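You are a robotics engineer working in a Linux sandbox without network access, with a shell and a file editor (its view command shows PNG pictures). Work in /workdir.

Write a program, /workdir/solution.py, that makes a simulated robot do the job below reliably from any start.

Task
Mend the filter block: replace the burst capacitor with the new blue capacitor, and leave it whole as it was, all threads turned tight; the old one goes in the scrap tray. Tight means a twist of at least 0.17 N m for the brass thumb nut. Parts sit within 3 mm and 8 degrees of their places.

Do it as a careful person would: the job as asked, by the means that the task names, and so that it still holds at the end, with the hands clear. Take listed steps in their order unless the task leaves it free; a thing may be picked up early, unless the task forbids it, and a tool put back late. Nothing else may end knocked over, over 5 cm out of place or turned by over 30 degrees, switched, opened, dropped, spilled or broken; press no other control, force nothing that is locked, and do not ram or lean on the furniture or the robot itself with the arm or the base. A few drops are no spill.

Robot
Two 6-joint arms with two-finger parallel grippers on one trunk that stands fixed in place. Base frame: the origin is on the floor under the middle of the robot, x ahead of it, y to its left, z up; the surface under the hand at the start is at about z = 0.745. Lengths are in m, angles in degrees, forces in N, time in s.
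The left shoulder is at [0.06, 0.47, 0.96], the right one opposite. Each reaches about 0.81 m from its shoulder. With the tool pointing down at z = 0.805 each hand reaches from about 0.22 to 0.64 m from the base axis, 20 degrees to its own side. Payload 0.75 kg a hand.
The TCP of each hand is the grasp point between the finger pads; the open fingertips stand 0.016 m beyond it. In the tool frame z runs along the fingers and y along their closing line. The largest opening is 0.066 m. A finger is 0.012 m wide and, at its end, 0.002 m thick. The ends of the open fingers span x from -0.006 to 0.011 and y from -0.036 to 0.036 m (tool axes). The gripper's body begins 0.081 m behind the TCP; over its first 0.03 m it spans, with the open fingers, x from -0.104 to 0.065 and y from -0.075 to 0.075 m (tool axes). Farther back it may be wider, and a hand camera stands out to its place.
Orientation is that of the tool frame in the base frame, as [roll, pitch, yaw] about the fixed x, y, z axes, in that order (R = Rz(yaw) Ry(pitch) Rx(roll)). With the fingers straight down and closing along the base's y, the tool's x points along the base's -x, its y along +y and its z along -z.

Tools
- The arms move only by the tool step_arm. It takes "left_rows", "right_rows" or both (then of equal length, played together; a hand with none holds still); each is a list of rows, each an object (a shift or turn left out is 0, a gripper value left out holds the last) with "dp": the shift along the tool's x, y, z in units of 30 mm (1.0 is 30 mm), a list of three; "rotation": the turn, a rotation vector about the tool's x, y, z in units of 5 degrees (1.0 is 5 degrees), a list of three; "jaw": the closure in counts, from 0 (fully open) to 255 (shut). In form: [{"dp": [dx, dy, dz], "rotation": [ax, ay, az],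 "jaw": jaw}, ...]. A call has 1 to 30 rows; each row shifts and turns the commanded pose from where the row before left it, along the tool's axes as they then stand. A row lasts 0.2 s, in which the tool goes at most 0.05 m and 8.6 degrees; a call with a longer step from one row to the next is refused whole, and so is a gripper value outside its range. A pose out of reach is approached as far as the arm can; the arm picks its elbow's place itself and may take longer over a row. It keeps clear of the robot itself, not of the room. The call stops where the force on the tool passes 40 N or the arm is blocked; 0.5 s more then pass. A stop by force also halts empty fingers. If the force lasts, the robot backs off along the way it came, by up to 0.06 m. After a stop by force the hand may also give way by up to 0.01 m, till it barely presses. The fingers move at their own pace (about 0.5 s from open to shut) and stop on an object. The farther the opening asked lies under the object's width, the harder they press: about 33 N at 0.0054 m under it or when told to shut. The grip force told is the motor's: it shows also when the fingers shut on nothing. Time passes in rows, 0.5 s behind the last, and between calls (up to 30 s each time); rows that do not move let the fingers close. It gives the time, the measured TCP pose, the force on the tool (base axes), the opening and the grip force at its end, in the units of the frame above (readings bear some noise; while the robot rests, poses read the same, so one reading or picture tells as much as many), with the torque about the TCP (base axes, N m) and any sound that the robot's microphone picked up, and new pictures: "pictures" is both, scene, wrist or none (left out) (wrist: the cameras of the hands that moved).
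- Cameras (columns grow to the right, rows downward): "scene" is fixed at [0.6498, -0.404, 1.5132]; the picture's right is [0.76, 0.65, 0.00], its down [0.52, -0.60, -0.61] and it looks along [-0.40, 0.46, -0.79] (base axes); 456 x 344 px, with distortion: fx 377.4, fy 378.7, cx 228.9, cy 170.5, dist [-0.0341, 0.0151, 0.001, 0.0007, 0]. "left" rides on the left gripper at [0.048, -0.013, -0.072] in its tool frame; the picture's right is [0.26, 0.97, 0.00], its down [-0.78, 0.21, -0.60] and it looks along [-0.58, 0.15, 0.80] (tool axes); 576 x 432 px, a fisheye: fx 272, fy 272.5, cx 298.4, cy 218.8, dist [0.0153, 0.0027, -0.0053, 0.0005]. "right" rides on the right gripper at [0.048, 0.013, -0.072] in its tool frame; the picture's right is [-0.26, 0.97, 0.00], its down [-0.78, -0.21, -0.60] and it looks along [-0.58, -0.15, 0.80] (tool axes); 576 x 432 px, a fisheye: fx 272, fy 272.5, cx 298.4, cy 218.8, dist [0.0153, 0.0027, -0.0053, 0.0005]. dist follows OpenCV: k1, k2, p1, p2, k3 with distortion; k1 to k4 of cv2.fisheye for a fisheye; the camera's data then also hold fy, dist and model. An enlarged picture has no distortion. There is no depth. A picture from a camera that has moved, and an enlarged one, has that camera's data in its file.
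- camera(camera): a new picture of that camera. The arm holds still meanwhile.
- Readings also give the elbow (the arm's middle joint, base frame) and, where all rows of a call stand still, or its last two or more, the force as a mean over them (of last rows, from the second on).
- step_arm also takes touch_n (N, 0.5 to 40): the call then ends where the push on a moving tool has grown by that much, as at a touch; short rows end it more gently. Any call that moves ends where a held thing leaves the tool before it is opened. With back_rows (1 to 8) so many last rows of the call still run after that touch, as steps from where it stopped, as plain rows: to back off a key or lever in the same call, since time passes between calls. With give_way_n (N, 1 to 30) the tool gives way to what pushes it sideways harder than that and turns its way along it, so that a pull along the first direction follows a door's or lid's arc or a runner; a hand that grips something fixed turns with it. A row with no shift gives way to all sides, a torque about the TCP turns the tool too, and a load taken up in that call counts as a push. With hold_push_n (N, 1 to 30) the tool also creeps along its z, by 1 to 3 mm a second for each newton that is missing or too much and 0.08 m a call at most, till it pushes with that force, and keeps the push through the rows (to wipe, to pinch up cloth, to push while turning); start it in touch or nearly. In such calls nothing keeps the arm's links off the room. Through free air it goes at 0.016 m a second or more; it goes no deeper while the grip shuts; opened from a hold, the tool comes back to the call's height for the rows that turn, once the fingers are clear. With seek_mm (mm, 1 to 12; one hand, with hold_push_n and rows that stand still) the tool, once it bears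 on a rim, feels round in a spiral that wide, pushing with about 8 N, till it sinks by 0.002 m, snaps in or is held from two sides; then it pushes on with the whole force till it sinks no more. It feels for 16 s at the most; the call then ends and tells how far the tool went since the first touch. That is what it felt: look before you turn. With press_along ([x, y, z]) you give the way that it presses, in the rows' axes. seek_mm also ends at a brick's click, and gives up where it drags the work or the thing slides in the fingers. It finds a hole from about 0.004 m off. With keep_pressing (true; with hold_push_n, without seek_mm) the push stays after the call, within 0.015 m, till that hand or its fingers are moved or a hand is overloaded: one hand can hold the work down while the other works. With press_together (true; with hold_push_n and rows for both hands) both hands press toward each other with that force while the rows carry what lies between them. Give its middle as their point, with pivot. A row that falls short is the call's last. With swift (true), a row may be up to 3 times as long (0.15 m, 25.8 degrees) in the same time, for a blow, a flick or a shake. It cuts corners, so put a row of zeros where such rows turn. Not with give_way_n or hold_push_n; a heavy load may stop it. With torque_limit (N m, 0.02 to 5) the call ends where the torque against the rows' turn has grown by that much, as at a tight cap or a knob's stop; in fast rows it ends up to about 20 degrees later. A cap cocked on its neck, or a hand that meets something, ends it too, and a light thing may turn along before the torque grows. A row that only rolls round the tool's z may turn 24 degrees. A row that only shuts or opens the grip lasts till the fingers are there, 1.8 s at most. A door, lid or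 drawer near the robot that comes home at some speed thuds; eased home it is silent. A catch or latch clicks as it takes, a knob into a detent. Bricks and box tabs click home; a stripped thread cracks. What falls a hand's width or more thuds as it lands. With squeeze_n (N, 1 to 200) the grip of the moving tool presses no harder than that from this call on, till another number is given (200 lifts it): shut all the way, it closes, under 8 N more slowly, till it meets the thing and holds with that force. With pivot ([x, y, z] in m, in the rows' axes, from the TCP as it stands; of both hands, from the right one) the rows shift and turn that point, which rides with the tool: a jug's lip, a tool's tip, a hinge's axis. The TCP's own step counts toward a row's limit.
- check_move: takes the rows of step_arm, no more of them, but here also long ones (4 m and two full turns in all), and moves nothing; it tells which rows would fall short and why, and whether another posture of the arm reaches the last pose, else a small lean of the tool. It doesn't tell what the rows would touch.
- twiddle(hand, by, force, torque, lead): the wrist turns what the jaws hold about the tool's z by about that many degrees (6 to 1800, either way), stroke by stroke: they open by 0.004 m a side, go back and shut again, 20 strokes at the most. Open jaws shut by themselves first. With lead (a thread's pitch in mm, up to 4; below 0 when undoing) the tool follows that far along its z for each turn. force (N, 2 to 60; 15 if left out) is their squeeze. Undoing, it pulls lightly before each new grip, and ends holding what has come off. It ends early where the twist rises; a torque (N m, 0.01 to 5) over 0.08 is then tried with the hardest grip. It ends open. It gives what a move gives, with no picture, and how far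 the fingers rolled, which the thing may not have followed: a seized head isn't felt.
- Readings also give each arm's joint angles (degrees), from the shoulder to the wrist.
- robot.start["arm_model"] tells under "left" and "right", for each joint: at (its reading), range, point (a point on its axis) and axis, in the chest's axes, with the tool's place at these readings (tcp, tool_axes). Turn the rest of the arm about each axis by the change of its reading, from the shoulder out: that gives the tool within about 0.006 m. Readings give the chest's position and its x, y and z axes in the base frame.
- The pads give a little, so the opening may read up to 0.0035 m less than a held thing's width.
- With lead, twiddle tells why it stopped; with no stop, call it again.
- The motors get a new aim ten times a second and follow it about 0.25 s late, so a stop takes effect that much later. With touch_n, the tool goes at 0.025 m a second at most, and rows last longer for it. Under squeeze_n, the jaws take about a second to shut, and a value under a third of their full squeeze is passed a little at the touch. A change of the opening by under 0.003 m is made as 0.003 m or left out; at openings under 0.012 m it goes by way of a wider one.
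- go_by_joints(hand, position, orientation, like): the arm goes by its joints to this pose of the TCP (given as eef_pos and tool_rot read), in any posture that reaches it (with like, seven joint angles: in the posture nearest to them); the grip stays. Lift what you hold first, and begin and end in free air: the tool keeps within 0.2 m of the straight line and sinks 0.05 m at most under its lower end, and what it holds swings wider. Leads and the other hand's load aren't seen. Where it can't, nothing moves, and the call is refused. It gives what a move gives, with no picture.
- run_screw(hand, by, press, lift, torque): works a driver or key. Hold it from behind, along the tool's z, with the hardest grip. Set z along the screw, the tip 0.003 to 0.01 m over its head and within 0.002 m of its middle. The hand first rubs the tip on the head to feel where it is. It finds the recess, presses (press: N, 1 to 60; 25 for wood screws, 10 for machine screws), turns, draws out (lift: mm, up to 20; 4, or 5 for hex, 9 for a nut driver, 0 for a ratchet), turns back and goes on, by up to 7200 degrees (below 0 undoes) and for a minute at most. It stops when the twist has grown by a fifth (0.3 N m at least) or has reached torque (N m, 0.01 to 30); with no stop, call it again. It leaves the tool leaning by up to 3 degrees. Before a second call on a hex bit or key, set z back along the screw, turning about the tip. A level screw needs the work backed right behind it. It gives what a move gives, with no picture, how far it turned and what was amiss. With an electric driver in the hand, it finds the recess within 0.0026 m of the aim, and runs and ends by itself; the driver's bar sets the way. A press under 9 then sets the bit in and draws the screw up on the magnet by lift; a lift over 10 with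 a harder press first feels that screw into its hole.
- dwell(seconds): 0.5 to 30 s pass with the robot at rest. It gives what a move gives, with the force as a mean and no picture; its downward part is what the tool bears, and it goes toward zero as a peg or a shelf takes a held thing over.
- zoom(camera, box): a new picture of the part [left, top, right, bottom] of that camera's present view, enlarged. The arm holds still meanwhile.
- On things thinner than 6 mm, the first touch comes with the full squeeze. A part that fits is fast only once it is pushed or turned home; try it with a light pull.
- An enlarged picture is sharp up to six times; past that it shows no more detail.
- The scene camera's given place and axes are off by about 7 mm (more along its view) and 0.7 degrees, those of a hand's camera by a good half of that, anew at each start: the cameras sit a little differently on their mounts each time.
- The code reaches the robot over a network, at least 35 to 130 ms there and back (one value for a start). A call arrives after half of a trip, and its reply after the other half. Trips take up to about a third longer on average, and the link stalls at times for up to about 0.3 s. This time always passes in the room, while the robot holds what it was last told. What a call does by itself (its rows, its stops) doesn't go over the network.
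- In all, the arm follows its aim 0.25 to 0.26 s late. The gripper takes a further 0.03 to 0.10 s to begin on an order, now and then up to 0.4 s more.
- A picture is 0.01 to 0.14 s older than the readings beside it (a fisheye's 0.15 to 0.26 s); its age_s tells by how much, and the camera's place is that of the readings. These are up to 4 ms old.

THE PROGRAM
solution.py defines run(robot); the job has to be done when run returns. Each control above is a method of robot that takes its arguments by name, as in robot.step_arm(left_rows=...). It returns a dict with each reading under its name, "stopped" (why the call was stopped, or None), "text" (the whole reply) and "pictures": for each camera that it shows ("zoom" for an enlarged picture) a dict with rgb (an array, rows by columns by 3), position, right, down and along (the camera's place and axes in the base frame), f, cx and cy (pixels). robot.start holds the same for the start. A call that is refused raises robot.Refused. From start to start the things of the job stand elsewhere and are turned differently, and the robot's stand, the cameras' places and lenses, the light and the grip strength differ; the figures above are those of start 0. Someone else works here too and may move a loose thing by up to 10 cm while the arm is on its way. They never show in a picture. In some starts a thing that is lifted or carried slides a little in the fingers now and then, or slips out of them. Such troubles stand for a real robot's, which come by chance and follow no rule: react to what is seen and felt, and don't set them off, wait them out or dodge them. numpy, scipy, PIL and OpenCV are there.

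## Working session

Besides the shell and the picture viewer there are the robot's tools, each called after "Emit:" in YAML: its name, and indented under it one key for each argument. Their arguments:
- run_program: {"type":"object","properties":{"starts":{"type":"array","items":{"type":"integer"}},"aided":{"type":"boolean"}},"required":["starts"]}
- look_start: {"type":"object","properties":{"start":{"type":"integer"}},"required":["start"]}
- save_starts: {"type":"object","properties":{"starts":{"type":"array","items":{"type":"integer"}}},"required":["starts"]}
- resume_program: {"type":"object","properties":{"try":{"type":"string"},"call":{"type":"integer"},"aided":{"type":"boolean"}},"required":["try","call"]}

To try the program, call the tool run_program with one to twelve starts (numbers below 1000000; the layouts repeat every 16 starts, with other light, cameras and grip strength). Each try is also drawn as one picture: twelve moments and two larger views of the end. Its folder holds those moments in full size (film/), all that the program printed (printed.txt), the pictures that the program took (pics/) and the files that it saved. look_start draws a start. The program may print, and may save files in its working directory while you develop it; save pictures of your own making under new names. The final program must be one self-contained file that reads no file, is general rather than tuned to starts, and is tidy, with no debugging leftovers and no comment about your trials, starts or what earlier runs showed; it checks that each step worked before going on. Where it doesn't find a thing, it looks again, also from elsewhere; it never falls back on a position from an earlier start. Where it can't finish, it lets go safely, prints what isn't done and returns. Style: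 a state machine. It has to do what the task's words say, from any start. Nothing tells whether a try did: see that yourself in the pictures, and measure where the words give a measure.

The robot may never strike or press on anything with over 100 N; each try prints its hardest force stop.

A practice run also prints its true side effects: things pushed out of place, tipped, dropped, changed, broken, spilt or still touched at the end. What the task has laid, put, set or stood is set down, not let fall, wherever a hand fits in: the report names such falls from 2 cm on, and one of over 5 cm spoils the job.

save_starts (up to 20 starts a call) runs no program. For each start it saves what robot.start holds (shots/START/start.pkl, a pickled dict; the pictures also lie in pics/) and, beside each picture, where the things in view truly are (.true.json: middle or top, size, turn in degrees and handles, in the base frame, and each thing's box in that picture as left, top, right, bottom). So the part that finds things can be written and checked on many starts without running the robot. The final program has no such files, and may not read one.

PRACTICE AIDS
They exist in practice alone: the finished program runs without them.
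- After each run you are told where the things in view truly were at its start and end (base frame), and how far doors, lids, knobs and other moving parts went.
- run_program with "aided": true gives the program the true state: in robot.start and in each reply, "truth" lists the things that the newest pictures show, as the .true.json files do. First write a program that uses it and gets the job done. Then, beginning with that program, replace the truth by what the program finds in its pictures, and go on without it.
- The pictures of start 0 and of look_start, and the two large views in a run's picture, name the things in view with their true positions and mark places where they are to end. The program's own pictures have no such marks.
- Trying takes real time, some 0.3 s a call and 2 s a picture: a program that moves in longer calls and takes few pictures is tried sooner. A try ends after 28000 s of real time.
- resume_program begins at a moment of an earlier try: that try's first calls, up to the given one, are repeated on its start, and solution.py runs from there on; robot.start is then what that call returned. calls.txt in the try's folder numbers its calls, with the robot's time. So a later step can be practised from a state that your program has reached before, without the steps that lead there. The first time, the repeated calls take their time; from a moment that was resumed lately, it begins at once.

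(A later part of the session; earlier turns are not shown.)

```bash
cd /workdir && cat src/[0-9]*.py > solution.py && cp solution.py dev/solution_B.py && python3 -c "import ast;ast.parse(open('solution.py').read())" && wc solution.py && cat src/10_geometry.py src/20_pictures.py
```

```text
 1796 10547 85714 solution.py
"""Replace the burst capacitor of the filter block and close the block again.

Lengths are in mm and angles in degrees, and places are counted from the middle of the closed
cover's top, with x toward the choke.  The motor readings are too coarse for the job, so every fine
move is steered by fitting edge models of the parts to the pictures of the hand cameras.

The job is a state machine (class Job, at the end):

    find_the_block -> get_ready -> (undo_nut -> put_aside) for each nut -> put_aside the cover
    -> inspect -> scrap_old -> check_tray -> seat_new -> seat_cover
    -> (seat_nut -> tighten_nut) for each nut -> finish

A state whose check fails leads to recover, and after too many tries to give_up.
"""
import itertools
import math
from collections import Counter
from contextlib import suppress

import cv2
import numpy as np
from scipy.ndimage import gaussian_filter1d, map_coordinates
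from scipy.spatial.transform import Rotation

inv = np.linalg.inv
norm = np.linalg.norm
SAME = np.eye(4)
X, Y, UP = np.eye(3)


class Trouble(Exception):
    """A step did not work."""


SETBACKS = (Trouble, ValueError, ArithmeticError)       # the last two come of a fit that makes no sense


# ---------------------------------------------------------------- rigid poses and solids

def pose(turn=None, place=(0, 0, 0)):
    m = np.eye(4)
    m[:3, 3] = place
    if turn is not None:
        m[:3, :3] = turn
    return m


def shift(x=0.0, y=0.0, z=0.0):
    return pose(place=(x, y, z))


def rot(vector):
    return Rotation.from_rotvec(vector, degrees=True).as_matrix()


def rotvec(matrix):
    return Rotation.from_matrix(matrix[:3, :3]).as_rotvec(degrees=True)


def spin(angle, axis=UP):
    return pose(rot(angle * axis))


def apply(m, points):
    return np.asarray(points, float) @ m[:3, :3].T + m[:3, 3]


def difference(target, now):
    """The shift and the turn, in the outer frame's axes, that lead from one pose to another."""
    return np.r_[target[:3, 3] - now[:3, 3], rotvec(target[:3, :3] @ now[:3, :3].T)]


def displaced(m, six):
    return pose(rot(six[3:]) @ m[:3, :3], m[:3, 3] + six[:3])


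def distance(a, b):
    """How far apart two poses are, as seen from above."""
    return norm(a[:2, 3] - b[:2, 3])


def from_axes(axes, place):
    u, _, v = np.linalg.svd(np.array(axes, float).T)
    return pose(u @ v, place)


def heading(m):
    return math.degrees(math.atan2(m[1, 0], m[0, 0]))


def lean(m):
    """How far the z axis of a pose is from plumb."""
    return math.degrees(math.acos(min(abs(m[2, 2]), 1.0)))


def wrap(angle, period=360.0):
    return (angle + period / 2) % period - period / 2


def downward(place, yaw=0.0):
    """A tool pose with the fingers down; at yaw 0 they close along y and the camera is at -x."""
    return pose(rot(yaw * UP) @ np.diag([-1.0, 1.0, -1.0]), place)


class Solid:
    """A box between two corners, with its edges rounded."""

    def __init__(self, low, high, rounding=0.0, frame=SAME):
        self.low, self.high = np.array(low, float), np.array(high, float)
        self.rounding, self.frame, self.inward = rounding, frame, inv(frame)

    def moved(self, m):
        return Solid(self.low, self.high, self.rounding, m @ self.frame)

    def corners(self):
        return apply(self.frame, list(itertools.product(*zip(self.low, self.high))))

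    def clearance(self, points):
        p = apply(self.inward, points)
        out = np.maximum(self.low - p, p - self.high) + self.rounding
        return norm(np.maximum(out, 0), axis=-1) + np.minimum(out.max(-1), 0) - self.rounding

    def top_at(self, place):
        """The height of its top, if it lies under or over this place."""
        top = apply(self.frame, (self.low + self.high) / 2)[2] + (self.high[2] - self.low[2]) / 2
        return top if self.clearance([*place[:2], top - self.rounding - 0.5]) < 0 else -math.inf

    def hides(self, points, eye):
        """Which of the points cannot be seen from the eye."""
        p = apply(self.inward, points)
        ray = apply(self.inward, eye) - p
        ray = np.where(abs(ray) < 1e-6, 1e-6, ray)
        a, b = (self.low + self.rounding / 4 - p) / ray, (self.high - self.rounding / 4 - p) / ray
        enter, leave = np.minimum(a, b).max(1), np.maximum(a, b).min(1)
        return (leave > np.maximum(enter, 1.5 / norm(ray, axis=1))) & (enter < 1)


# ---------------------------------------------------------------- pictures and edge fitting

class Picture:
    """A picture with its lens and the camera pose that came with it."""

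    def __init__(self, data, origin):
        self.rgb = np.asarray(data['rgb'], np.float32)
        self.focal = np.array([data['f'], data.get('fy', data['f'])])
        self.centre = np.array([data['cx'], data['cy']])
        self.fisheye = data.get('model') == 'fisheye'
        self.dist = data.get('dist')
        self.camera = inv(origin) @ from_axes([data['right'], data['down'], data['along']],
                                              1000 * np.array(data['position']))
        self.arm = self.tool = self.read_tool = self.gap = self.spread = None
        self.maps = {}

    def project(self, points):
        """Pixels of points that are given in the camera's frame."""
        p = np.asarray(points, float)
        if self.fisheye:
            r = np.maximum(np.hypot(p[..., 0], p[..., 1]), 1e-9)
            t = np.arctan2(r, p[..., 2])
            flat = p[..., :2] * (t * np.polyval([*self.dist[::-1], 1], t * t) / r)[..., None]
        else:
            flat = p[..., :2] / np.maximum(p[..., 2:], 1e-3)
            if self.dist is not None:
                r2 = (flat ** 2).sum(-1, keepdims=True).clip(0, 2)
                flat = flat * (1 + self.dist[0] * r2 + self.dist[1] * r2 ** 2)
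        return flat * self.focal + self.centre

    def pixels(self, points):
        return self.project(apply(inv(self.camera), points))

    def reduce(self, factor):
        """Make the picture coarser, so that knurls and lettering do not count as edges."""
        self.rgb = cv2.resize(self.rgb, None, fx=1 / factor, fy=1 / factor, interpolation=cv2.INTER_AREA)
        self.focal, self.centre, self.maps = self.focal / factor, (self.centre + 0.5) / factor - 0.5, {}

    def map(self, name):
        """A colour measure over the whole picture."""
        if name not in self.maps:
            self.maps[name] = MEASURES[name](*self.rgb.transpose(2, 0, 1))
        return self.maps[name]

    def sample(self, name, pixels):
        return map_coordinates(self.map(name), [pixels[..., 1], pixels[..., 0]], order=1, cval=np.nan)

    def paint(self, name, bodies, border):
        """Make a map of where these convex bodies, given by their corners, are in the picture."""
        mask = np.zeros(self.rgb.shape[:2], np.uint8)
        for corners in bodies:
            if (apply(inv(self.camera), corners)[:, 2] > 0).all():
                cv2.fillConvexPoly(mask, cv2.convexHull(self.pixels(corners).clip(-9999, 9999).astype(np.int32)), 1)
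        self.maps[name] = cv2.dilate(mask, np.ones((border, border), np.uint8)).astype(np.float32)

    def under_fingers(self, pixels):
        if self.tool is None:
            return np.zeros(pixels.shape[:-1], bool)
        if 'fingers' not in self.maps:
            fingers = [apply(self.tool, (FINGER_SOLID + [0, self.gap / 2, 0]) * [1, side, 1]) for side in (-1, 1)]
            self.paint('fingers', [np.vstack(pair) for finger in fingers for pair in zip(finger, finger[1:])], 7)
        return self.sample('fingers', pixels) > 0


MEASURES = {
    'warm': lambda r, g, b: (r - b) / (r + b + 30),
    'blue': lambda r, g, b: (b - r) / (r + b + 30),
    'yellow': lambda r, g, b: (np.minimum(r, g) - b) / (np.minimum(r, g) + b + 30),
    'red': lambda r, g, b: (r - np.maximum(g, b)) / (r + np.maximum(g, b) + 30),
    'dark': lambda r, g, b: -0.3 * np.log(np.maximum(np.maximum(r, g), b) + 20),
    'light': lambda r, g, b: 0.3 * np.log(r + 20),
}


class Edges:
    """Points along edges of a part.  Seen from the camera, the colour measure of each point is
    higher on the left of its direction than on the right."""

    def __init__(self, points, directions, measures):
        self.points, self.directions = np.asarray(points, float), np.asarray(directions, float)
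        self.measures = np.broadcast_to(measures, len(self.points))

    def __add__(self, other):
        return Edges(np.vstack([self.points, other.points]), np.vstack([self.directions, other.directions]),
                     np.concatenate([self.measures, other.measures]))

    def __getitem__(self, keep):
        return Edges(self.points[keep], self.directions[keep], self.measures[keep])

    def __neg__(self):
        return Edges(self.points, -self.directions, self.measures)

    def moved(self, m):
        return Edges(apply(m, self.points), self.directions @ m[:3, :3].T, self.measures)

    def unhidden(self, eye, solids):
        hidden = np.zeros(len(self.points), bool)
        for solid in solids:
            hidden |= solid.hides(self.points, eye)
        return self[~hidden]

    def outline(self, eye, depth=None, slant=0.0):
        """What is seen of an upright body that has this anticlockwise rim: the far side of the rim,
        where the line of sight passes it with at least this slant, and, if its depth is given, the
        near side of its foot."""
        near = ((eye - self.points) * (np.cross(self.directions, UP) + slant * UP)).sum(1) > 0
        return self[~near] if depth is None else self[~near] + self[near].moved(shift(z=-depth))


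def segment(a, b, measure, step=2.0, margin=1.5):
    a, b = np.array(a, float), np.array(b, float)
    length = norm(b - a)
    along = np.linspace(margin, length - margin, max(2, int(length / step)))
    direction = (b - a) / length
    return Edges(a + along[:, None] * direction, np.tile(direction, (len(along), 1)), measure)


def rectangle(x0, x1, y0, y1, z, measure, step=2.0, margin=2.0):
    corners = [(x0, y0, z), (x1, y0, z), (x1, y1, z), (x0, y1, z)]
    sides = [segment(corners[i], corners[(i + 1) % 4], measure, step, margin) for i in range(4)]
    return sides[0] + sides[1] + sides[2] + sides[3]


def circle(centre, radius, measure, count=48, first=0.0, sweep=2 * math.pi):
    a = first + (np.arange(count) + 0.5) * sweep / count
    radial = np.c_[np.cos(a), np.sin(a), 0 * a]
    return Edges(np.array(centre) + radius * radial, np.cross(UP, radial), measure)


def edge_pixels(picture, to_camera, edges):
    """Where the edges fall in the picture, and their unit normals toward the higher measure."""
    at = picture.project(apply(to_camera, edges.points))
    along = picture.project(apply(to_camera, edges.points + 0.1 * edges.directions)) - at
    along /= norm(along, axis=1)[:, None] + 1e-12
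    return at, along[:, ::-1] * [1, -1]


def sample_edges(picture, edges, pixels):
    values = np.empty(pixels.shape[:-1], np.float32)
    for name in set(edges.measures):
        values[edges.measures == name] = picture.sample(name, pixels[edges.measures == name])
    return values


def in_view(picture, to_camera, edges, past_fingers=True):
    local = apply(to_camera, edges.points)
    at = picture.project(local)
    size = np.array(picture.rgb.shape[1::-1])
    seen = (local[:, 2] > 0.42 * norm(local, axis=1)) & (at > 7).all(1) & (at < size - 8).all(1)
    if past_fingers:
        seen &= ~picture.under_fingers(at)
    return edges[seen]


def across(at, normal, offsets):
    """Pixels on three lines that cross an edge at each of its points."""
    along = normal[:, ::-1] * [-1, 1]
    return [(at + k * along)[:, None] + offsets[:, None] * normal[:, None] for k in (-1.5, 0, 1.5)]


def peak_offset(offsets, values, scores):
    """For each row, where its values peak near the best score."""
    i, rows = scores.argmax(1).clip(1, len(offsets) - 2), np.arange(len(values))
    a, b, c = values[rows, i - 1], values[rows, i], values[rows, i + 1]
    return (offsets[i] + 0.25 * ((a - c) / np.minimum(a - 2 * b + c, -1e-9)).clip(-1, 1))[:, None]


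def find_steps(picture, to_camera, edges, reach):
    """For each edge point the best step in its colour measure within reach (pixels) across it."""
    at, normal = edge_pixels(picture, to_camera, edges)
    offsets = np.arange(-reach - 3, reach + 3.01, 0.5)
    profile = sum(sample_edges(picture, edges, line) for line in across(at, normal, offsets)) / 3
    slope = np.nan_to_num(2 * gaussian_filter1d(profile, 1.8, axis=1, order=1))
    peak = np.zeros_like(slope)
    peak[:, 3:-3] = (slope[:, 3:-3] >= slope[:, 2:-4]) & (slope[:, 3:-3] > slope[:, 4:-2])
    score = peak * slope * np.exp(-0.5 * (offsets / reach) ** 2)
    at = at + peak_offset(offsets, slope, score) * normal
    at = np.where((edges.measures == 'dark')[:, None], at, sharpened(picture, at, normal))
    return at, normal, score.max(1) > 0.008


def sharpened(picture, at, normal):
    """Blur shifts a step in a colour ratio toward its darker side; the plain colour change stays put."""
    offsets = np.arange(-6, 6.01, 0.5)
    profile = np.dstack([sum(map_coordinates(channel, line.T[::-1], order=1).T for line in across(at, normal, offsets))
                         for channel in picture.rgb.transpose(2, 0, 1)])
    slope = gaussian_filter1d(profile - profile.mean(2, keepdims=True), 1.8, axis=1, order=1)
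    change = (slope * slope[:, offsets == 0]).sum(2)
    return at + peak_offset(offsets, change, np.where(abs(offsets) <= 2, change, -np.inf)) * normal


class Fit:
    """The pose of a part that best explains a picture.

    model(eye) gives the edges that can be seen from eye, both in the part's frame.  slack tells how
    far the guess may be off along the part's axes and about them, through pivot.  share is the worst
    part of the edges that was found, over all directions of shift; spread is the uncertainty left."""

    def __init__(self, picture, model, guess, slack, pivot=(0, 0, 0), reaches=(16, 10, 6, 3, 3), past_fingers=True):
        start = inv(picture.camera) @ guess
        slack = np.maximum(np.array(slack, float), 1e-3)

        def placed(v):
            turn = rot(v[3:])
            return start @ pose(turn, v[:3] + pivot - turn @ pivot)

        six = np.zeros(6)
        self.pose, self.share, self.spread = guess, 0.0, slack
        for reach in reaches:
            to_camera = placed(six)
            edges = in_view(picture, to_camera, model(inv(to_camera)[:3, 3]), past_fingers)
            if len(edges.points) < 20:
                return
            targets, normal, found = find_steps(picture, to_camera, edges, reach)

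            def misses(v):
                return ((picture.project(apply(placed(v), edges.points)) - targets) * normal).sum(1)

            for scale in (reach / 2, reach / 3, reach / 5, reach / 5):
                miss = misses(six)
                slope = np.array([misses(six + d) - miss for d in 1e-3 * np.eye(6)]).T / 1e-3
                weight = found / (1 + (miss / scale) ** 2) ** 2 / (2 * scale) ** 2
                normal_matrix = slope.T @ (slope * weight[:, None]) + np.diag(slack ** -2)
                six = six - np.linalg.solve(normal_matrix, slope.T @ (weight * miss) + six / slack ** 2)
        pixels_per_mm = picture.focal[0] / norm(apply(to_camera, edges.points), axis=1)
        good = found & (abs(misses(six)) < np.maximum(1.2, 0.25 * pixels_per_mm))
        self.pose = picture.camera @ placed(six)
        self.spread = np.sqrt(np.diag(inv(normal_matrix)))
        pull = slope[:, :2] / (norm(slope[:, :2], axis=1)[:, None] + 1e-9)
        shares = np.linalg.solve(pull.T @ pull + np.eye(2), pull[good].T @ pull[good])
        self.share = float(np.linalg.eigvals(shares).real.min())


def contrast(picture, edges, poses, width):
    """For each pose of a part, how well its edges part high from low colour measures."""
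    scores = []
    for m in poses:
        at, normal = edge_pixels(picture, inv(picture.camera) @ m, edges)
        sides = sample_edges(picture, edges, at[:, None] + normal[:, None] * np.array([[width], [-width]]))
        scores.append(np.nan_to_num(sides[:, 0] - sides[:, 1]).clip(-0.15, 0.15).mean())
    return np.array(scores)


def search(picture, model, guess, slack, span, enough=0.7, **options):
    """Like Fit, for a guess that may be off by up to span along the part's x and y."""
    best = Fit(picture, model, guess, slack, **options)
    if best.share >= enough:
        return best
    to_camera = inv(picture.camera) @ guess
    edges = in_view(picture, to_camera, model(inv(to_camera)[:3, 3]), options.get('past_fingers', True))
    if len(edges.points) < 20:
        return best
    step = span / 6
    grid = np.mgrid[-6:7, -6:7].reshape(2, -1).T * step
    depth = np.median(norm(apply(to_camera, edges.points), axis=1))
    scores = contrast(picture, edges, [guess @ shift(*g) for g in grid], max(3.0, step * picture.focal[0] / depth))
    for _ in range(4):
        top = grid[scores.argmax()]
        scores[norm(grid - top, axis=1) < 1.5 * step] = -1
        fit = Fit(picture, model, guess @ shift(*top), slack, **options)
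        if fit.share > best.share + 0.05:
            best = fit
        if best.share >= enough:
            break
    return best


def colours(picture, measure, points):
    """A colour measure at points of the room; nan where they are not in view."""
    local = apply(inv(picture.camera), points)
    at = picture.project(local)
    values = picture.sample(measure, at)
    values[(local[..., 2] < 0.42 * norm(local, axis=-1)) | picture.under_fingers(at)] = np.nan
    return values


def level_grid(x0, x1, y0, y1, z, cell):
    x, y = np.mgrid[x0:x1 + cell / 2:cell, y0:y1 + cell / 2:cell]
    return np.dstack([x, y, np.full(x.shape, z, float)])


def likely_poses(picture, patches, area, height, yaws, count=6, frame=SAME):
    """Poses, level in an area of the frame, at which the patches (measure, x0, x1, y0, y1) of a part
    stand out from what lies around them, with their scores, best first."""
    cell = 2.0
    grid = apply(frame, level_grid(*area, height, cell))
    half = cell * math.ceil(max(math.hypot(max(-x0, x1), max(-y0, y1)) + 14 for _, x0, x1, y0, y1 in patches) / cell)
    near = level_grid(-half, half, -half, half, 0, cell)
    scores = np.zeros((len(yaws), *grid.shape[:2]), np.float32)
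    for measure, x0, x1, y0, y1 in patches:
        plan = colours(picture, measure, grid)
        if np.isnan(plan).all():
            return []
        plan = np.nan_to_num(plan - np.nanmedian(plan)).clip(0)
        if 'known' in picture.maps:
            plan[colours(picture, 'known', grid) > 0] = 0
        for k, yaw in enumerate(yaws):
            out = Solid((x0, y0, -99), (x1, y1, 99), frame=spin(yaw)).clearance(near)
            inside, around = out <= 0, (out > 4) & (out < 12)
            kernel = inside / inside.sum() - 1.2 * around / around.sum()
            scores[k] += cv2.filter2D(plan, -1, kernel.astype(np.float32), borderType=cv2.BORDER_CONSTANT)
    found = []
    for _ in range(count):
        k, i, j = np.unravel_index(scores.argmax(), scores.shape)
        found.append((scores[k, i, j], pose(frame[:3, :3], grid[i, j]) @ spin(yaws[k])))
        scores[:, max(i - 9, 0):i + 10, max(j - 9, 0):j + 10] = -9
    return found
```

```bash
cd /workdir && cat src/30_parts.py src/40_arm.py | head -c 29500
```

```text
# ---------------------------------------------------------------- the hand and the block

OPEN = 66.0
TIP = 16.0                      # the fingertips stand so far beyond the TCP
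# Cross-sections of a finger from its tip up, with y counted from its inner face.
FINGER_SOLID = np.array([[(x0, 0, z), (x1, 0, z), (x1, y, z), (x0, y, z)] for x0, x1, y, z in (
    (-1.5, 9.5, 1.5, 16), (-4.5, 13.5, 9, -4), (-7, 19, 18, -25), (-9, 24, 34, -33), (-12, 24, 45, -55))], float)
FINGER_POINTS = np.array([(1 - u) * a + u * b for a, b in zip(FINGER_SOLID, FINGER_SOLID[1:]) for u in (0, 0.33, 0.67)])
FINGER_POINTS = np.vstack([*FINGER_POINTS, *(FINGER_POINTS + np.roll(FINGER_POINTS, 1, axis=1)) / 2,
                           *itertools.product((-6,), (0, 1.5), (TIP, 10, 4))])      # the last are the pad's
BODY = Solid((-104, -75, -140), (65, 75, -81))
BODY_POINTS = np.vstack([*level_grid(-104, 64, -72, 72, -81, 24), *level_grid(36, 68, -32, 32, -62, 16)])

TABLE_Z, BOARD_Z, PLATE_Z, DECK_Z = -73.0, -61.0, -37.5, -35.6
BLOCK_HEIGHT = 745.0 - TABLE_Z  # over the floor
BOARD = (-97.0, 123.0, -310.0, 310.0)
STUD_Y, STUD_TOP = 64.0, 12.0
SLOTS, SLOT_Z = (-38.0, 0.0, 38.0), -21.0
PITCH, THREAD = 1.0, 5.5        # a nut leaves its thread so high over the cover

GROUND = [Solid((-999, -999, -200), (999, 999, TABLE_Z)), Solid((*BOARD[::2], -200), (*BOARD[1::2], BOARD_Z))]
CHOKE = Solid((57, -30, -40), (90, 30, 6))
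STUDS = [Solid((-3, y - 3, DECK_Z), (3, y + 3, STUD_TOP), 3) for y in (-STUD_Y, STUD_Y)]
CLUTTER = Solid((135, -999, -200), (999, 999, 0))       # the other things on the table
CLIPS = Solid((-22, -50, DECK_Z), (22, 50, -23.5))      # bear a capacitor that is not pushed home
FIXTURES = [Solid((-40, -100, BOARD_Z), (96, 100, PLATE_Z), 2), CHOKE, *STUDS,
            *(Solid((x - 3, -52, DECK_Z), (x + 3, 52, -14)) for x in (-17, 17)),                        # clips
            *(Solid((-52, y - 27, BOARD_Z), (108, y + 27, -54)) for y in (-85, 85)),                    # cleats
            *(Solid((x - 3.5, 155, BOARD_Z), (x + 3.5, 185, -41)) for x in (28, 59.5))]                 # cradle

LABEL = rectangle(-13, 13, -35.05, 35.05, 0.3, 'warm')
DECK = rectangle(-34, 34, -82, 82, -36.9, 'warm', 3, 3)
PLATE = rectangle(-40, 96, -100, 100, -40.6, 'blue', 3, 4)


def finger_edges(gap):
    """The outlines of both fingertips, in the tool's frame."""
    sides = []
    for y, flare in ((-gap / 2, -8.7), (gap / 2, 8.7)):
        sides.append(segment((-4.3, y, -4), (-1, y, TIP), 'dark', 1, 1)
                     + segment((-1, y, TIP), (9, y, TIP), 'dark', 1, 1)
                     + segment((9.5, y, TIP), (13.6, y + flare, -4), 'dark', 1, 4))
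    return sides[0] + -sides[1]


def camera_mount(picture, gap, guess):
    """The camera's pose in the tool's frame, by the outlines of the fingertips, or None."""
    frame = pose(guess[:3, :3], (4, 0, TIP))
    edges, start = finger_edges(gap).moved(inv(frame)), picture.camera @ inv(guess) @ frame
    for step, count in ((2.0, 8), (0.7, 4)):
        offsets = np.mgrid[-count:count + 1, -count:count + 1, -count:count + 1:2].reshape(3, -1).T
        poses = [start @ shift(*step * offset) for offset in offsets]
        start = poses[contrast(picture, edges, poses, step * picture.focal[0] / 100).argmax()]
    fit = Fit(picture, lambda eye: edges, start, (6, 6, 6, 0.5, 0.5, 0.5), reaches=(6, 4, 3, 3), past_fingers=False)
    return frame @ inv(fit.pose) @ picture.camera if fit.share > 0.55 else None


def block_edges(eye, solids, cover=None):
    """The edges by which the block is known, with the label if the cover's pose is given."""
    edges = DECK.outline(eye, 1.1) + PLATE.outline(eye, slant=0.22)
    return (edges if cover is None else edges + LABEL.moved(cover)).unhidden(eye, [CHOKE, *solids])


def find_block(picture):
    """The closed block, wherever it is in the picture, or None."""
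    def closed(eye):
        return block_edges(eye, Cover.solids, SAME)

    for _, guess in likely_poses(picture, Cover.patches, (0, 800, -500, 500), 0, Cover.yaws, 3):
        for turn in (0, 180):
            label = Fit(picture, lambda eye: LABEL, guess @ spin(turn), (10, 10, 20, 1, 1, 10), reaches=(8, 5, 3))
            if label.share > 0.4:
                fit = search(picture, closed, label.pose, (10, 10, 10, 4, 4, 4), 6)
                if fit.share > 0.55:
                    return fit.pose
    return None


# ---------------------------------------------------------------- the loose parts

class Part:
    """A loose part: how it looks, how it is held, and where it is.

    Each kind of part gives:
        solids, edges(eye)  its shape, and the edges that are seen from eye
        rest                the height of its origin over what it lies on
        patches, tints      its coloured areas, at the height patch_z, and their least colour measures
        yaws                the headings at which it is looked for
        pinch, grip_yaws    the point between the pads, in its frame and in the tool's, and the tool's headings
        width, opening      the gap of the fingers when it is held, and before
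        lift                how far it has to go straight up or down
    """

    twists = (0,)                           # the turns that its patches leave in doubt
    play = (1, 1, 10)                       # how far it may be turned from where it is expected
    grip_offsets = (0,)                     # how far along the fingers' width it may be held off its middle
    tumbles, sway = (), None                # other ways to lie than level, and how far it may be turned from them
    middle, size = (0, 0, 0), 25.0
    margin = 5.0                            # how far inside the board's edge it is laid
    small = True                            # whether it can lie on other parts

    def __init__(self, name, home=None):
        self.name, self.home = name, home
        self.pose = home
        self.seated, self.lost, self.tumbled = home is not None, home is None, False
        self.arm = self.held = None         # the arm that holds it, and its pose in that arm's tool
        self.balked = 0                     # how often it has touched down too high since it was picked up

    @property
    def place(self):
        return self.pose if self.arm is None else self.arm.pose @ self.held

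    def lay(self, at):
        """Note that it lies loose at this pose."""
        self.pose, self.arm, self.balked = at, None, 0
        self.seated = self.lost = self.tumbled = False

    def seat(self, at):
        """Note that it is part of the block again."""
        self.lay(at)
        self.seated = True

    def looks_right(self, picture, at):
        """Whether the picture has its colours at this pose."""
        seen = [colours(picture, measure, apply(at, level_grid(*box, self.patch_z, 2)))
                for measure, *box in self.patches]
        return all((values > tint).sum() > 0.2 * np.isfinite(values).sum() for values, tint in zip(seen, self.tints))

    def showy(self):
        """The corners of that of it which could be taken for another part."""
        return apply(self.place, np.vstack([solid.corners() for solid in self.solids]))

    def alike(self, at):
        """The poses that cannot be told from this one."""
        return [at]

    def ways_up(self):
        """The poses in which it may be taken to lie when it is gripped, each with how far that is off."""
        return [(at, 0) for at in self.alike(self.pose)]

    def ways_down(self, spot):
        """The poses in which it may be let go at a spot."""
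        return self.alike(spot)

    def grips(self):
        """The tool poses, in the part's frame, in which it can be held."""
        in_part, in_tool = self.pinch
        upright = downward((0, 0, 0)) @ inv(shift(*in_tool))
        return [shift(*in_part) @ spin(yaw) @ shift(offset) @ spin(angle, Y) @ upright
                for offset in self.grip_offsets for yaw in self.grip_yaws for angle in (0, -6, 6, -12, 12, -18, 18)]


class Nut(Part):
    rest, patch_z, yaws, play = 0.0, 8.0, (0,), (1, 1, 0)
    patches, tints = [('yellow', -8, 8, -8, 8)], [0.32]
    solids = [Solid((-12.5, -12.5, 0), (12.5, 12.5, 11), 4)]
    pinch, grip_yaws = ((0, 0, 5.5), (0, 0, 14)), (0,)
    width, opening, lift = 23.0, 38.0, 18.0
    middle, size, sway = (0, 0, 5.5), 14.0, (20, 20, 20)
    tumbles = [SAME] + [shift(z=11) @ spin(yaw) @ spin(tilt, Y) @ shift(z=-5.5)
                        for tilt, sweep in ((90, 180), (35, 360)) for yaw in range(0, sweep, sweep // 6)]
    OVER = shift(z=11) @ spin(180, X)

    def __init__(self, name, home):
        super().__init__(name, home)
        self.turns = 0.0                    # by which it is undone
        self.tight, self.cocked, self.upside_down = True, False, False

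    @property
    def height(self):
        return min(max(self.turns * PITCH, 0.0), THREAD)

    def edges(self, eye):
        if eye[2] < 5.5:
            return self.edges(apply(self.OVER, eye)).moved(self.OVER)
        edges = circle((0, 0, 10.7), 12.6, 'yellow').outline(eye, 10.4)
        hole = circle((0, 0, 11), 3.2, 'dark' if self.arm is None else 'red', 16)
        for sign in (-1, 1):
            angle = math.atan2(eye[1], eye[0]) + sign * math.acos(12.6 / max(norm(eye[:2]), 12.7))
            side = segment((12.6, 0, 0), (12.6, 0, 11), 'yellow', 1.2).moved(spin(math.degrees(angle)))
            edges = edges + (side if sign > 0 else -side)[:8 * (norm(eye[:2]) > eye[2])]
        return edges + hole[:16 * (eye[2] > 0.4 * norm(eye))]

    def alike(self, at):
        x, y, _ = at[:3, 2] * math.copysign(1, at[2, 2])
        tilt = spin(math.degrees(math.atan2(y, x))) @ spin(lean(at), Y) if lean(at) > 6 else SAME
        return [shift(*apply(at, self.middle)) @ tilt @ spin(yaw) @ shift(z=-5.5) for yaw in range(0, 360, 30)]

    def ways_down(self, spot):
        """One that was picked up on its rim is let go so tilted that it topples over."""
        level = self.alike(spot)
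        return level + [at @ shift(z=13) @ spin(tilt, Y) @ shift(z=-5.5) for at in level for tilt in (-55, 55)]

    def grips(self):
        return super().grips() + [shift(z=5.5) @ spin(angle, Y) @ downward((0, 0, 0)) @ shift(-3, 0, -10)
                                  for angle in (-90, -70, 70, 90)]


class Cover(Part):
    rest, patch_z, yaws, small = 36.0, 0.0, range(-90, 90, 10), False
    patches, tints = [('yellow', -12, 12, -34, 34)], [0.32]
    solids = [Solid((-29, -76, -36), (29, 76, 0), 2)]
    pinch, grip_yaws = ((0, 0, -9), (2, 0, 9)), (-90, 90)
    width, opening, lift, margin = 57.5, OPEN, 30.0, -17.0
    tumbles, sway, size = [shift(z=10) @ spin(tilt, Y) for tilt in (0, -22, 22)], (15, 15, 10), 70.0

    def lay(self, at):
        super().lay(at @ spin(180 * (abs(wrap(heading(at) - heading(self.place))) > 90)))

    def showy(self):
        return apply(self.place, LABEL.points * 1.05)

    def ways_up(self):
        """One that lies tilted may be gripped more upright; the closing fingers then right it."""
        pinch = shift(*self.pinch[0])
        ways = [(self.pose @ pinch @ spin(turn, Y) @ inv(pinch), abs(turn)) for turn in (0, -10, 10, -17, 17)]
        return [(at, off) for at, off in ways if lean(at) <= lean(self.pose) - 0.8 * off]

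    def edges(self, eye):
        return LABEL + circle((0, -STUD_Y, 0), 3.5, 'dark', 12) + circle((0, STUD_Y, 0), 3.5, 'dark', 12)


class Capacitor(Part):
    """Its x axis points to the red end."""
    rest, patch_z, yaws, play = 11.0, 7.0, range(0, 360, 15), (0, 2, 10)
    solids = [Solid((-25, -11, -11), (25, 11, 11), 11)]
    pinch, grip_yaws, grip_offsets = ((0, 0, 0), (2, 0, 10)), (0, 180), (0, -8, 8, -14, 14)
    width, opening, lift = 21.0, 31.0, 25.0
    tumbles = [shift(z=3) @ spin(yaw) @ spin(tilt, Y) for tilt in (0, -20, 20) for yaw in (0, -25, 25, 180)]
    sway, tints = (0, 15, 12), [0.12, 0.25]

    def __init__(self, name, colour, home=None):
        super().__init__(name, home)
        self.colour = colour

    @property
    def patches(self):
        return [(self.colour, -19, 13, -9, 9), ('red', 15, 21, -9, 9)]

    def edges(self, eye):
        def rim(x, radius, measure):
            """A ring round the axis, and where the side, the chamfer and the end face the eye along it."""
            ring = circle((0, 0, x), radius, measure, 28).moved(pose([[0, 0, 1], [1, 0, 0], [0, 1, 0]]))
            ray = eye - ring.points
            outward, beyond = (ray * ring.points)[:, 1:].sum(1) / radius, ray[:, 0] * np.sign(x)
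            return ring if x < 0 else -ring, outward > 0, 0.4 * outward + beyond > 0, beyond > 0

        ring, side, _, _ = rim(15, 11, 'red')
        edges = -ring[side]
        for sign, measure in ((1, 'red'), (-1, self.colour)):
            ring, side, chamfer, _ = rim(sign * 20, 11, measure)
            edges = edges + ring[side & ~chamfer] + -ring[chamfer & ~side]
            ring, _, chamfer, end = rim(sign * 21, 8.4, measure)
            edges = edges + (ring[chamfer] if sign < 0 else ring[chamfer & ~end] + -ring[end & ~chamfer])
        middle, half = math.atan2(eye[2], eye[1]), math.acos(min(11 / math.hypot(eye[1], eye[2]), 0.9))
        for sign in (-1, 1):
            y, z = 11 * math.cos(middle + sign * half), 11 * math.sin(middle + sign * half)
            side = segment((-19, y, z), (13, y, z), self.colour, 1.5) + segment((15, y, z), (20, y, z), 'red', 1.5, 1)
            edges = edges + (side if sign > 0 else -side)
        return edges

    def alike(self, at):
        return [at @ spin(angle, X) for angle in (0, -4, 4, -8, 8, -12, 12, -16, 16, -20, 20)]


class Tray(Part):
    """Its origin lies in the middle of its floor."""
    rest, patch_z, yaws, twists, small = 4.0, 10.0, range(-90, 90, 10), (0, 90), False
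    patches = [('red', -44, 44, -54, 54)]
    solids = [Solid((-50, -60, -4), (-45, 60, 21)), Solid((45, -60, -4), (50, 60, 21)),
              Solid((-50, -60, -4), (50, -55, 21)), Solid((-50, 55, -4), (50, 60, 21)),
              Solid((-50, -60, -4), (50, 60, 0))]
    RIM = rectangle(-49, 49, -58, 58, 21.5, 'red', 3, 8)

    def edges(self, eye):
        return self.RIM.outline(eye, 21.5)


# ---------------------------------------------------------------- the arms

FRICTION = np.array([0.25, 0.72, 0.28, 0.05, 0.13, 0.15])   # how far each joint trails its aim
EASY_SPAN, MAX_SPAN = 588.0, 597.0                          # from the shoulder to the wrist
TRUNK = 235.0                                               # the wrist keeps so far from the robot's axis
LIGHT_GRIP, FULL_GRIP = 15, 200                             # N
MAX_ROLL, MAX_LEAN = 160.0, 42.0                            # of the last joint, and of the tool from plumb


def closure(gap):
    return int(round(255 * (1 - gap / OPEN)))


class Link:
    """The robot, with its newest readings."""

    def __init__(self, robot):
        self.robot, self.start, self.readings = robot, robot.start, robot.start
        self.origin = shift(z=BLOCK_HEIGHT)
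        self.heard = ''

    def call(self, name, **arguments):
        try:
            reply = getattr(self.robot, name)(**arguments)
        except self.robot.Refused as refusal:
            raise Trouble(f'{name} was refused: {refusal}') from None
        if 'left_eef_pos' in reply:
            self.readings = reply
        self.heard += str(reply.get('heard', ''))
        return reply


class Arm:
    """One arm.  Its poses are true ones: the readings, put right by what the camera last saw."""

    def __init__(self, link, name):
        self.link, self.name = link, name
        self.side = 1 if name == 'left' else -1
        model = link.start['arm_model'][name]
        chest = inv(link.origin) @ shift(*1000 * np.array(link.start['chest position']))
        self.chest, self.used = chest[:3, 3], [0, 1, 3, 4, 5, 6]
        self.zero = np.array(model['at'])[self.used]
        self.axes = np.array(model['axis'])[self.used] @ chest[:3, :3].T
        self.axes /= norm(self.axes, axis=1)[:, None]
        self.points = apply(chest, 1000 * np.array(model['point'])[self.used])
        self.tool_at_zero = chest @ from_axes(model['tool_axes'], 1000 * np.array(model['tcp']))
        self.wrist = apply(inv(self.tool_at_zero), self.points[4])
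        self.roll_sense = np.sign(self.axes[5] @ self.tool_at_zero[:3, 2])
        self.lens = Picture(link.start['pictures'][name], link.origin)
        self.told_mount = inv(self.read_pose(link.start)) @ self.lens.camera
        self.mount, self.mounts = self.told_mount, [camera_mount(self.lens, self.gap, self.told_mount)]
        self.home = inv(link.origin) @ downward((290, self.side * 390, BLOCK_HEIGHT + 150))
        self.calibrated, self.sightings = False, []
        self.error = np.zeros(6)
        self.lead = np.zeros(6)

    # readings

    def reading(self, key):
        return np.array(self.link.readings[f'{self.name}_{key}'])

    def read_pose(self, readings):
        turn = Rotation.from_euler('xyz', readings[f'{self.name}_tool_rot'], degrees=True).as_matrix()
        return inv(self.link.origin) @ pose(turn, 1000 * np.array(readings[f'{self.name}_eef_pos']))

    @property
    def pose(self):
        return displaced(self.read_pose(self.link.readings), self.error)

    @property
    def joints(self):
        return self.reading('joint angles')[self.used]

    @property
    def gap(self):
        return 1000 * float(self.reading('finger_gap'))

    # kinematics

    def forward(self, joints):
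        """The tool's pose at these joint angles, and how it changes with each of them."""
        m, axes, points = np.eye(4), [], []
        for axis, point, angle in zip(self.axes, self.points, joints - self.zero):
            axes.append(m[:3, :3] @ axis)
            points.append(apply(m, point))
            turn = rot(axis * angle)
            m = m @ pose(turn, point - turn @ point)
        m = m @ self.tool_at_zero
        return m, np.c_[np.radians(np.cross(axes, m[:3, 3] - np.array(points))), axes].T

    def inverse(self, target, joints):
        for _ in range(25):
            now, slope = self.forward(joints)
            miss = difference(target, now)
            if norm(miss) < 0.01:
                return joints
            step = np.linalg.solve(slope, miss)
            joints = joints + step / max(1.0, abs(step).max() / 15)
        raise Trouble(f'the {self.name} hand cannot reach its goal')

    def span(self, target):
        return norm(apply(displaced(target, -self.error), self.wrist) - self.points[1])

    def wrist_joints(self, target):
        """The angles of the last two joints at a pose: the wrist's bend and its roll."""
        outward = apply(target, self.wrist) - self.points[1]
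        upper, fore, span = norm(self.points[2] - self.points[1]), norm(self.points[4] - self.points[2]), norm(outward)
        dip = math.degrees(math.acos(min((fore ** 2 + span ** 2 - upper ** 2) / (2 * fore * span), 1)))
        side = np.cross(UP, outward)
        x, y, z = rot(dip * side / norm(side)) @ outward @ target[:3, :3] / span
        return math.degrees(math.acos(z)), self.roll_sense * math.degrees(math.atan2(y, -x))

    def least_wound(self, targets):
        return min(targets, key=lambda target: abs(self.wrist_joints(target)[1]))

    def eased(self, target, span=EASY_SPAN):
        """The pose, leant toward the shoulder as far as the arm needs to reach it."""
        axis = np.cross(UP, self.points[1] - target[:3, 3])
        for angle in np.arange(0, 45, 0.5):
            leant = pose(rot(angle * axis / norm(axis)) @ target[:3, :3], target[:3, 3])
            if self.span(leant) <= span:
                return leant
        raise Trouble(f'the {self.name} hand cannot reach its goal')

    # moves

    def step(self, rows, **options):
        """Play rows; gives the reason if they were stopped."""
        for first in range(0, len(rows), 30):
            stopped = self.link.call('step_arm', **{f'{self.name}_rows': rows[first:first + 30]}, **options)['stopped']
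            if stopped:
                self.lead = np.zeros(6)
                return stopped
        return None

    def play(self, path, jaw=None, rest=0, **options):
        """Go through these joint angles, a row each, with each aim led by the joint's friction."""
        start = before = self.joints
        lead, rows = self.lead, []
        aim = self.forward(before + lead)[0]
        for joints in path:
            moves = abs(joints - before) > 0.02
            lead = np.where(moves, np.sign(joints - before) * FRICTION, lead)
            before, new_aim = np.where(moves, joints, before), self.forward(joints + lead)[0]
            step = inv(aim) @ new_aim
            rows.append({'dp': list(step[:3, 3] / 30), 'rotation': list(rotvec(step) / 5)})
            aim = new_aim
        rows += [{'dp': [0, 0, 0]} for _ in range(rest)]
        if jaw is not None:
            rows[0]['jaw'] = closure(jaw)
        stopped = self.step(rows, **options)
        if stopped:
            return stopped
        moved = self.joints - start
        plain = (abs(moved) > 0.15) & (len(path) <= 2)
        self.lead = np.where(plain, np.sign(moved) * FRICTION, lead)
        return None

    def path(self, target, step):
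        """Joint angles along the straight way to a pose."""
        joints = self.joints
        start = self.forward(joints)[0]
        way = difference(displaced(target, -self.error), self.read_pose(self.link.readings))
        end = rot(way[3:]) @ start[:3, :3]
        axis = np.cross(start[:3, 2], end[:, 2])
        tilt = axis * math.degrees(math.atan2(norm(axis), start[:3, 2] @ end[:, 2])) / (norm(axis) + 1e-12)
        wound = self.roll_sense * (self.wrist_joints(target)[1] - joints[5])
        roll = wound + wrap(heading(start[:3, :3].T @ rot(-tilt) @ end) - wound)
        count = math.ceil(max(norm(way[:3]) / step, (abs(roll) + norm(tilt)) / 7.0, 1e-6))
        path = []
        for part in np.arange(1, count + 1) / count:
            turn = rot(part * tilt) @ start[:3, :3] @ rot(part * roll * UP)
            joints = self.inverse(pose(turn, start[:3, 3] + part * way[:3]), joints)
            path.append(joints)
        return path

    def move(self, target, step=30.0, **options):
        """Go straight to a pose; gives the reason if the move was stopped."""
        return self.play(self.path(target, step), **options)

    def go(self, target, step=30.0, **options):
        """Go straight to a pose through free air."""
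        stopped = self.move(target, step, **options)
        if stopped:
            raise Trouble(f'the {self.name} hand was stopped: {stopped}')

    def settle(self, target, within, height=2.5, tries=5):
        """Creep up on a pose.  The big joints move in jerks, so the wrist does as much as it can."""
        weights = 1 / np.array([within, within, height, 1.6 * within, 1.6 * within, 1.1 * within])
        for _ in range(tries):
            miss = difference(target, self.pose) * weights
            if max(norm(miss[:2]), abs(miss[2]), norm(miss[3:5]), abs(miss[5])) < 1:
                return
            joints = self.joints
            slope = self.forward(joints)[1] * weights[:, None]
            options = []
            for big in ((), (0,), (2,), (1,), (0, 2), (0, 1), (1, 2), (0, 1, 2)):
                free, step = [*big, 3, 4, 5], np.zeros(6)
                step[free] = 0.9 * np.linalg.lstsq(slope[:, free], miss, rcond=None)[0]
                take_up = abs(np.sign(step) * FRICTION - self.lead) * abs(np.sign(step)) * norm(slope[:3], axis=0)
                options.append((norm(slope @ step - miss) ** 2 + norm(0.08 * take_up) ** 2 + 0.4 * len(big), step))
            step = min(options, key=lambda option: option[0])[1]
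            if abs(step).max() > 3:
                self.go(target, 8, rest=1)
            else:
                self.play([joints + step / 2, joints + step], rest=1)

    def sink(self, depth, step=2.0, **options):
        """Go straight down from where the hand is."""
        return self.move(shift(z=-depth) @ self.pose, step, **options)

    def rise(self, height, step=10.0, **options):
        return self.move(self.eased(shift(z=height) @ self.pose, MAX_SPAN), step, **options)

    def press(self, force, seek=None):
        """Push down with a force, feeling round for a hole if seek is given, and go slack again."""
        options = {} if seek is None else {'seek_mm': seek}
        self.step([{'dp': [0, 0, 0]}] * (2 if seek else 10), hold_push_n=force, press_along=list(-self.pose[2, :3]),
                  **options)
        self.lead = np.zeros(6)
        self.slacken(-1)

    def slacken(self, sense):
        """End a pull (sense 1) or a push by a touch stop, which puts the aim back to where the hand is."""
        self.move(shift(z=8 * sense) @ self.pose, 1, touch_n=0.5)

    def roll(self, angle, rise=0.0, step=23.5, **options):
        """Turn the tool about its own axis, clockwise from behind, while it moves up by rise."""
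        count = max(1, math.ceil(abs(angle) / step))
        rows = [{'dp': [0, 0, -rise / 30 / count], 'rotation': [0, 0, angle / count / 5]} for _ in range(count)]
        return self.step(rows, **options)

    def roll_left(self, sense):
        """The roll that takes the last joint to the end of its travel, clockwise for sense 1."""
        return sense * MAX_ROLL - self.roll_sense * self.joints[5]

    def grip(self, gap, force=None):
        options = {} if force is None else {'squeeze_n': force}
        self.step([{'jaw': closure(gap)}], **options)
        return self.gap

    # pictures

    def picture(self, around=None):
        """A picture from the hand's camera, enlarged to these points if they are given."""
        if around is None:
            data = self.link.call('camera', camera=self.name)['pictures'][self.name]
        else:
            at = self.lens.project(apply(inv(self.pose @ self.mount), around))
            size = np.array(self.lens.rgb.shape[1::-1])
            half = np.clip(np.ptp(at, axis=0).max() / 2 + 10, 48, 170)
            middle = ((at.min(0) + at.max(0)) / 2).clip(half, size - half)
            box = [int(v) for v in (*(middle - half), *(middle + half))]
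            data = self.link.call('zoom', camera=self.name, box=box)['pictures']['zoom']
        picture = Picture(data, self.link.origin)
        picture.read_tool = picture.camera @ inv(self.told_mount)
        picture.arm, picture.gap = self, self.gap
        self.place_camera(picture)
        return picture

    def close_up(self, at, radius):
        """A picture of what lies so far round a pose, just as fine as the edge models are."""
        picture = self.picture(apply(at, circle((0, 0, 0), radius, None).points))
        picture.reduce(max(1, round(picture.focal[0] / norm(picture.camera[:3, 3] - at[:3, 3]) / 2.6)))
        return picture

    def place_camera(self, picture):
        picture.tool = displaced(picture.read_tool, self.error)
        picture.camera = picture.tool @ self.mount

    def calibrate(self):
        """Find from the open fingertips how the camera sits on the hand.  Two pictures have to agree."""
        picture = self.picture(apply(self.pose, finger_edges(self.gap).points))
        mount = camera_mount(picture, self.gap, self.told_mount)
        if mount is not None:
            self.calibrated = any(other is not None and norm((mount - other)[:3, 3]) < 1.5 for other in self.mounts)
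            self.mount = mount
            self.mounts.append(mount)

    def correct(self, picture, block):
        """Put the readings right, given where the block was seen."""
        self.error = difference(inv(block) @ picture.tool, picture.read_tool)
        self.place_camera(picture)
        self.sightings.insert(0, (picture.tool, picture.spread, self.error))

    def recall(self, target):
        """The readings' error changes with the posture: take up the one that was best seen near a pose."""
        def doubt(sighting):
            return norm(difference(target, sighting[0]) * [1, 1, 1, 0.6, 0.6, 0.6]) + 50 * sighting[1]
        if self.sightings:
            self.error = min(self.sightings, key=doubt)[2]
```

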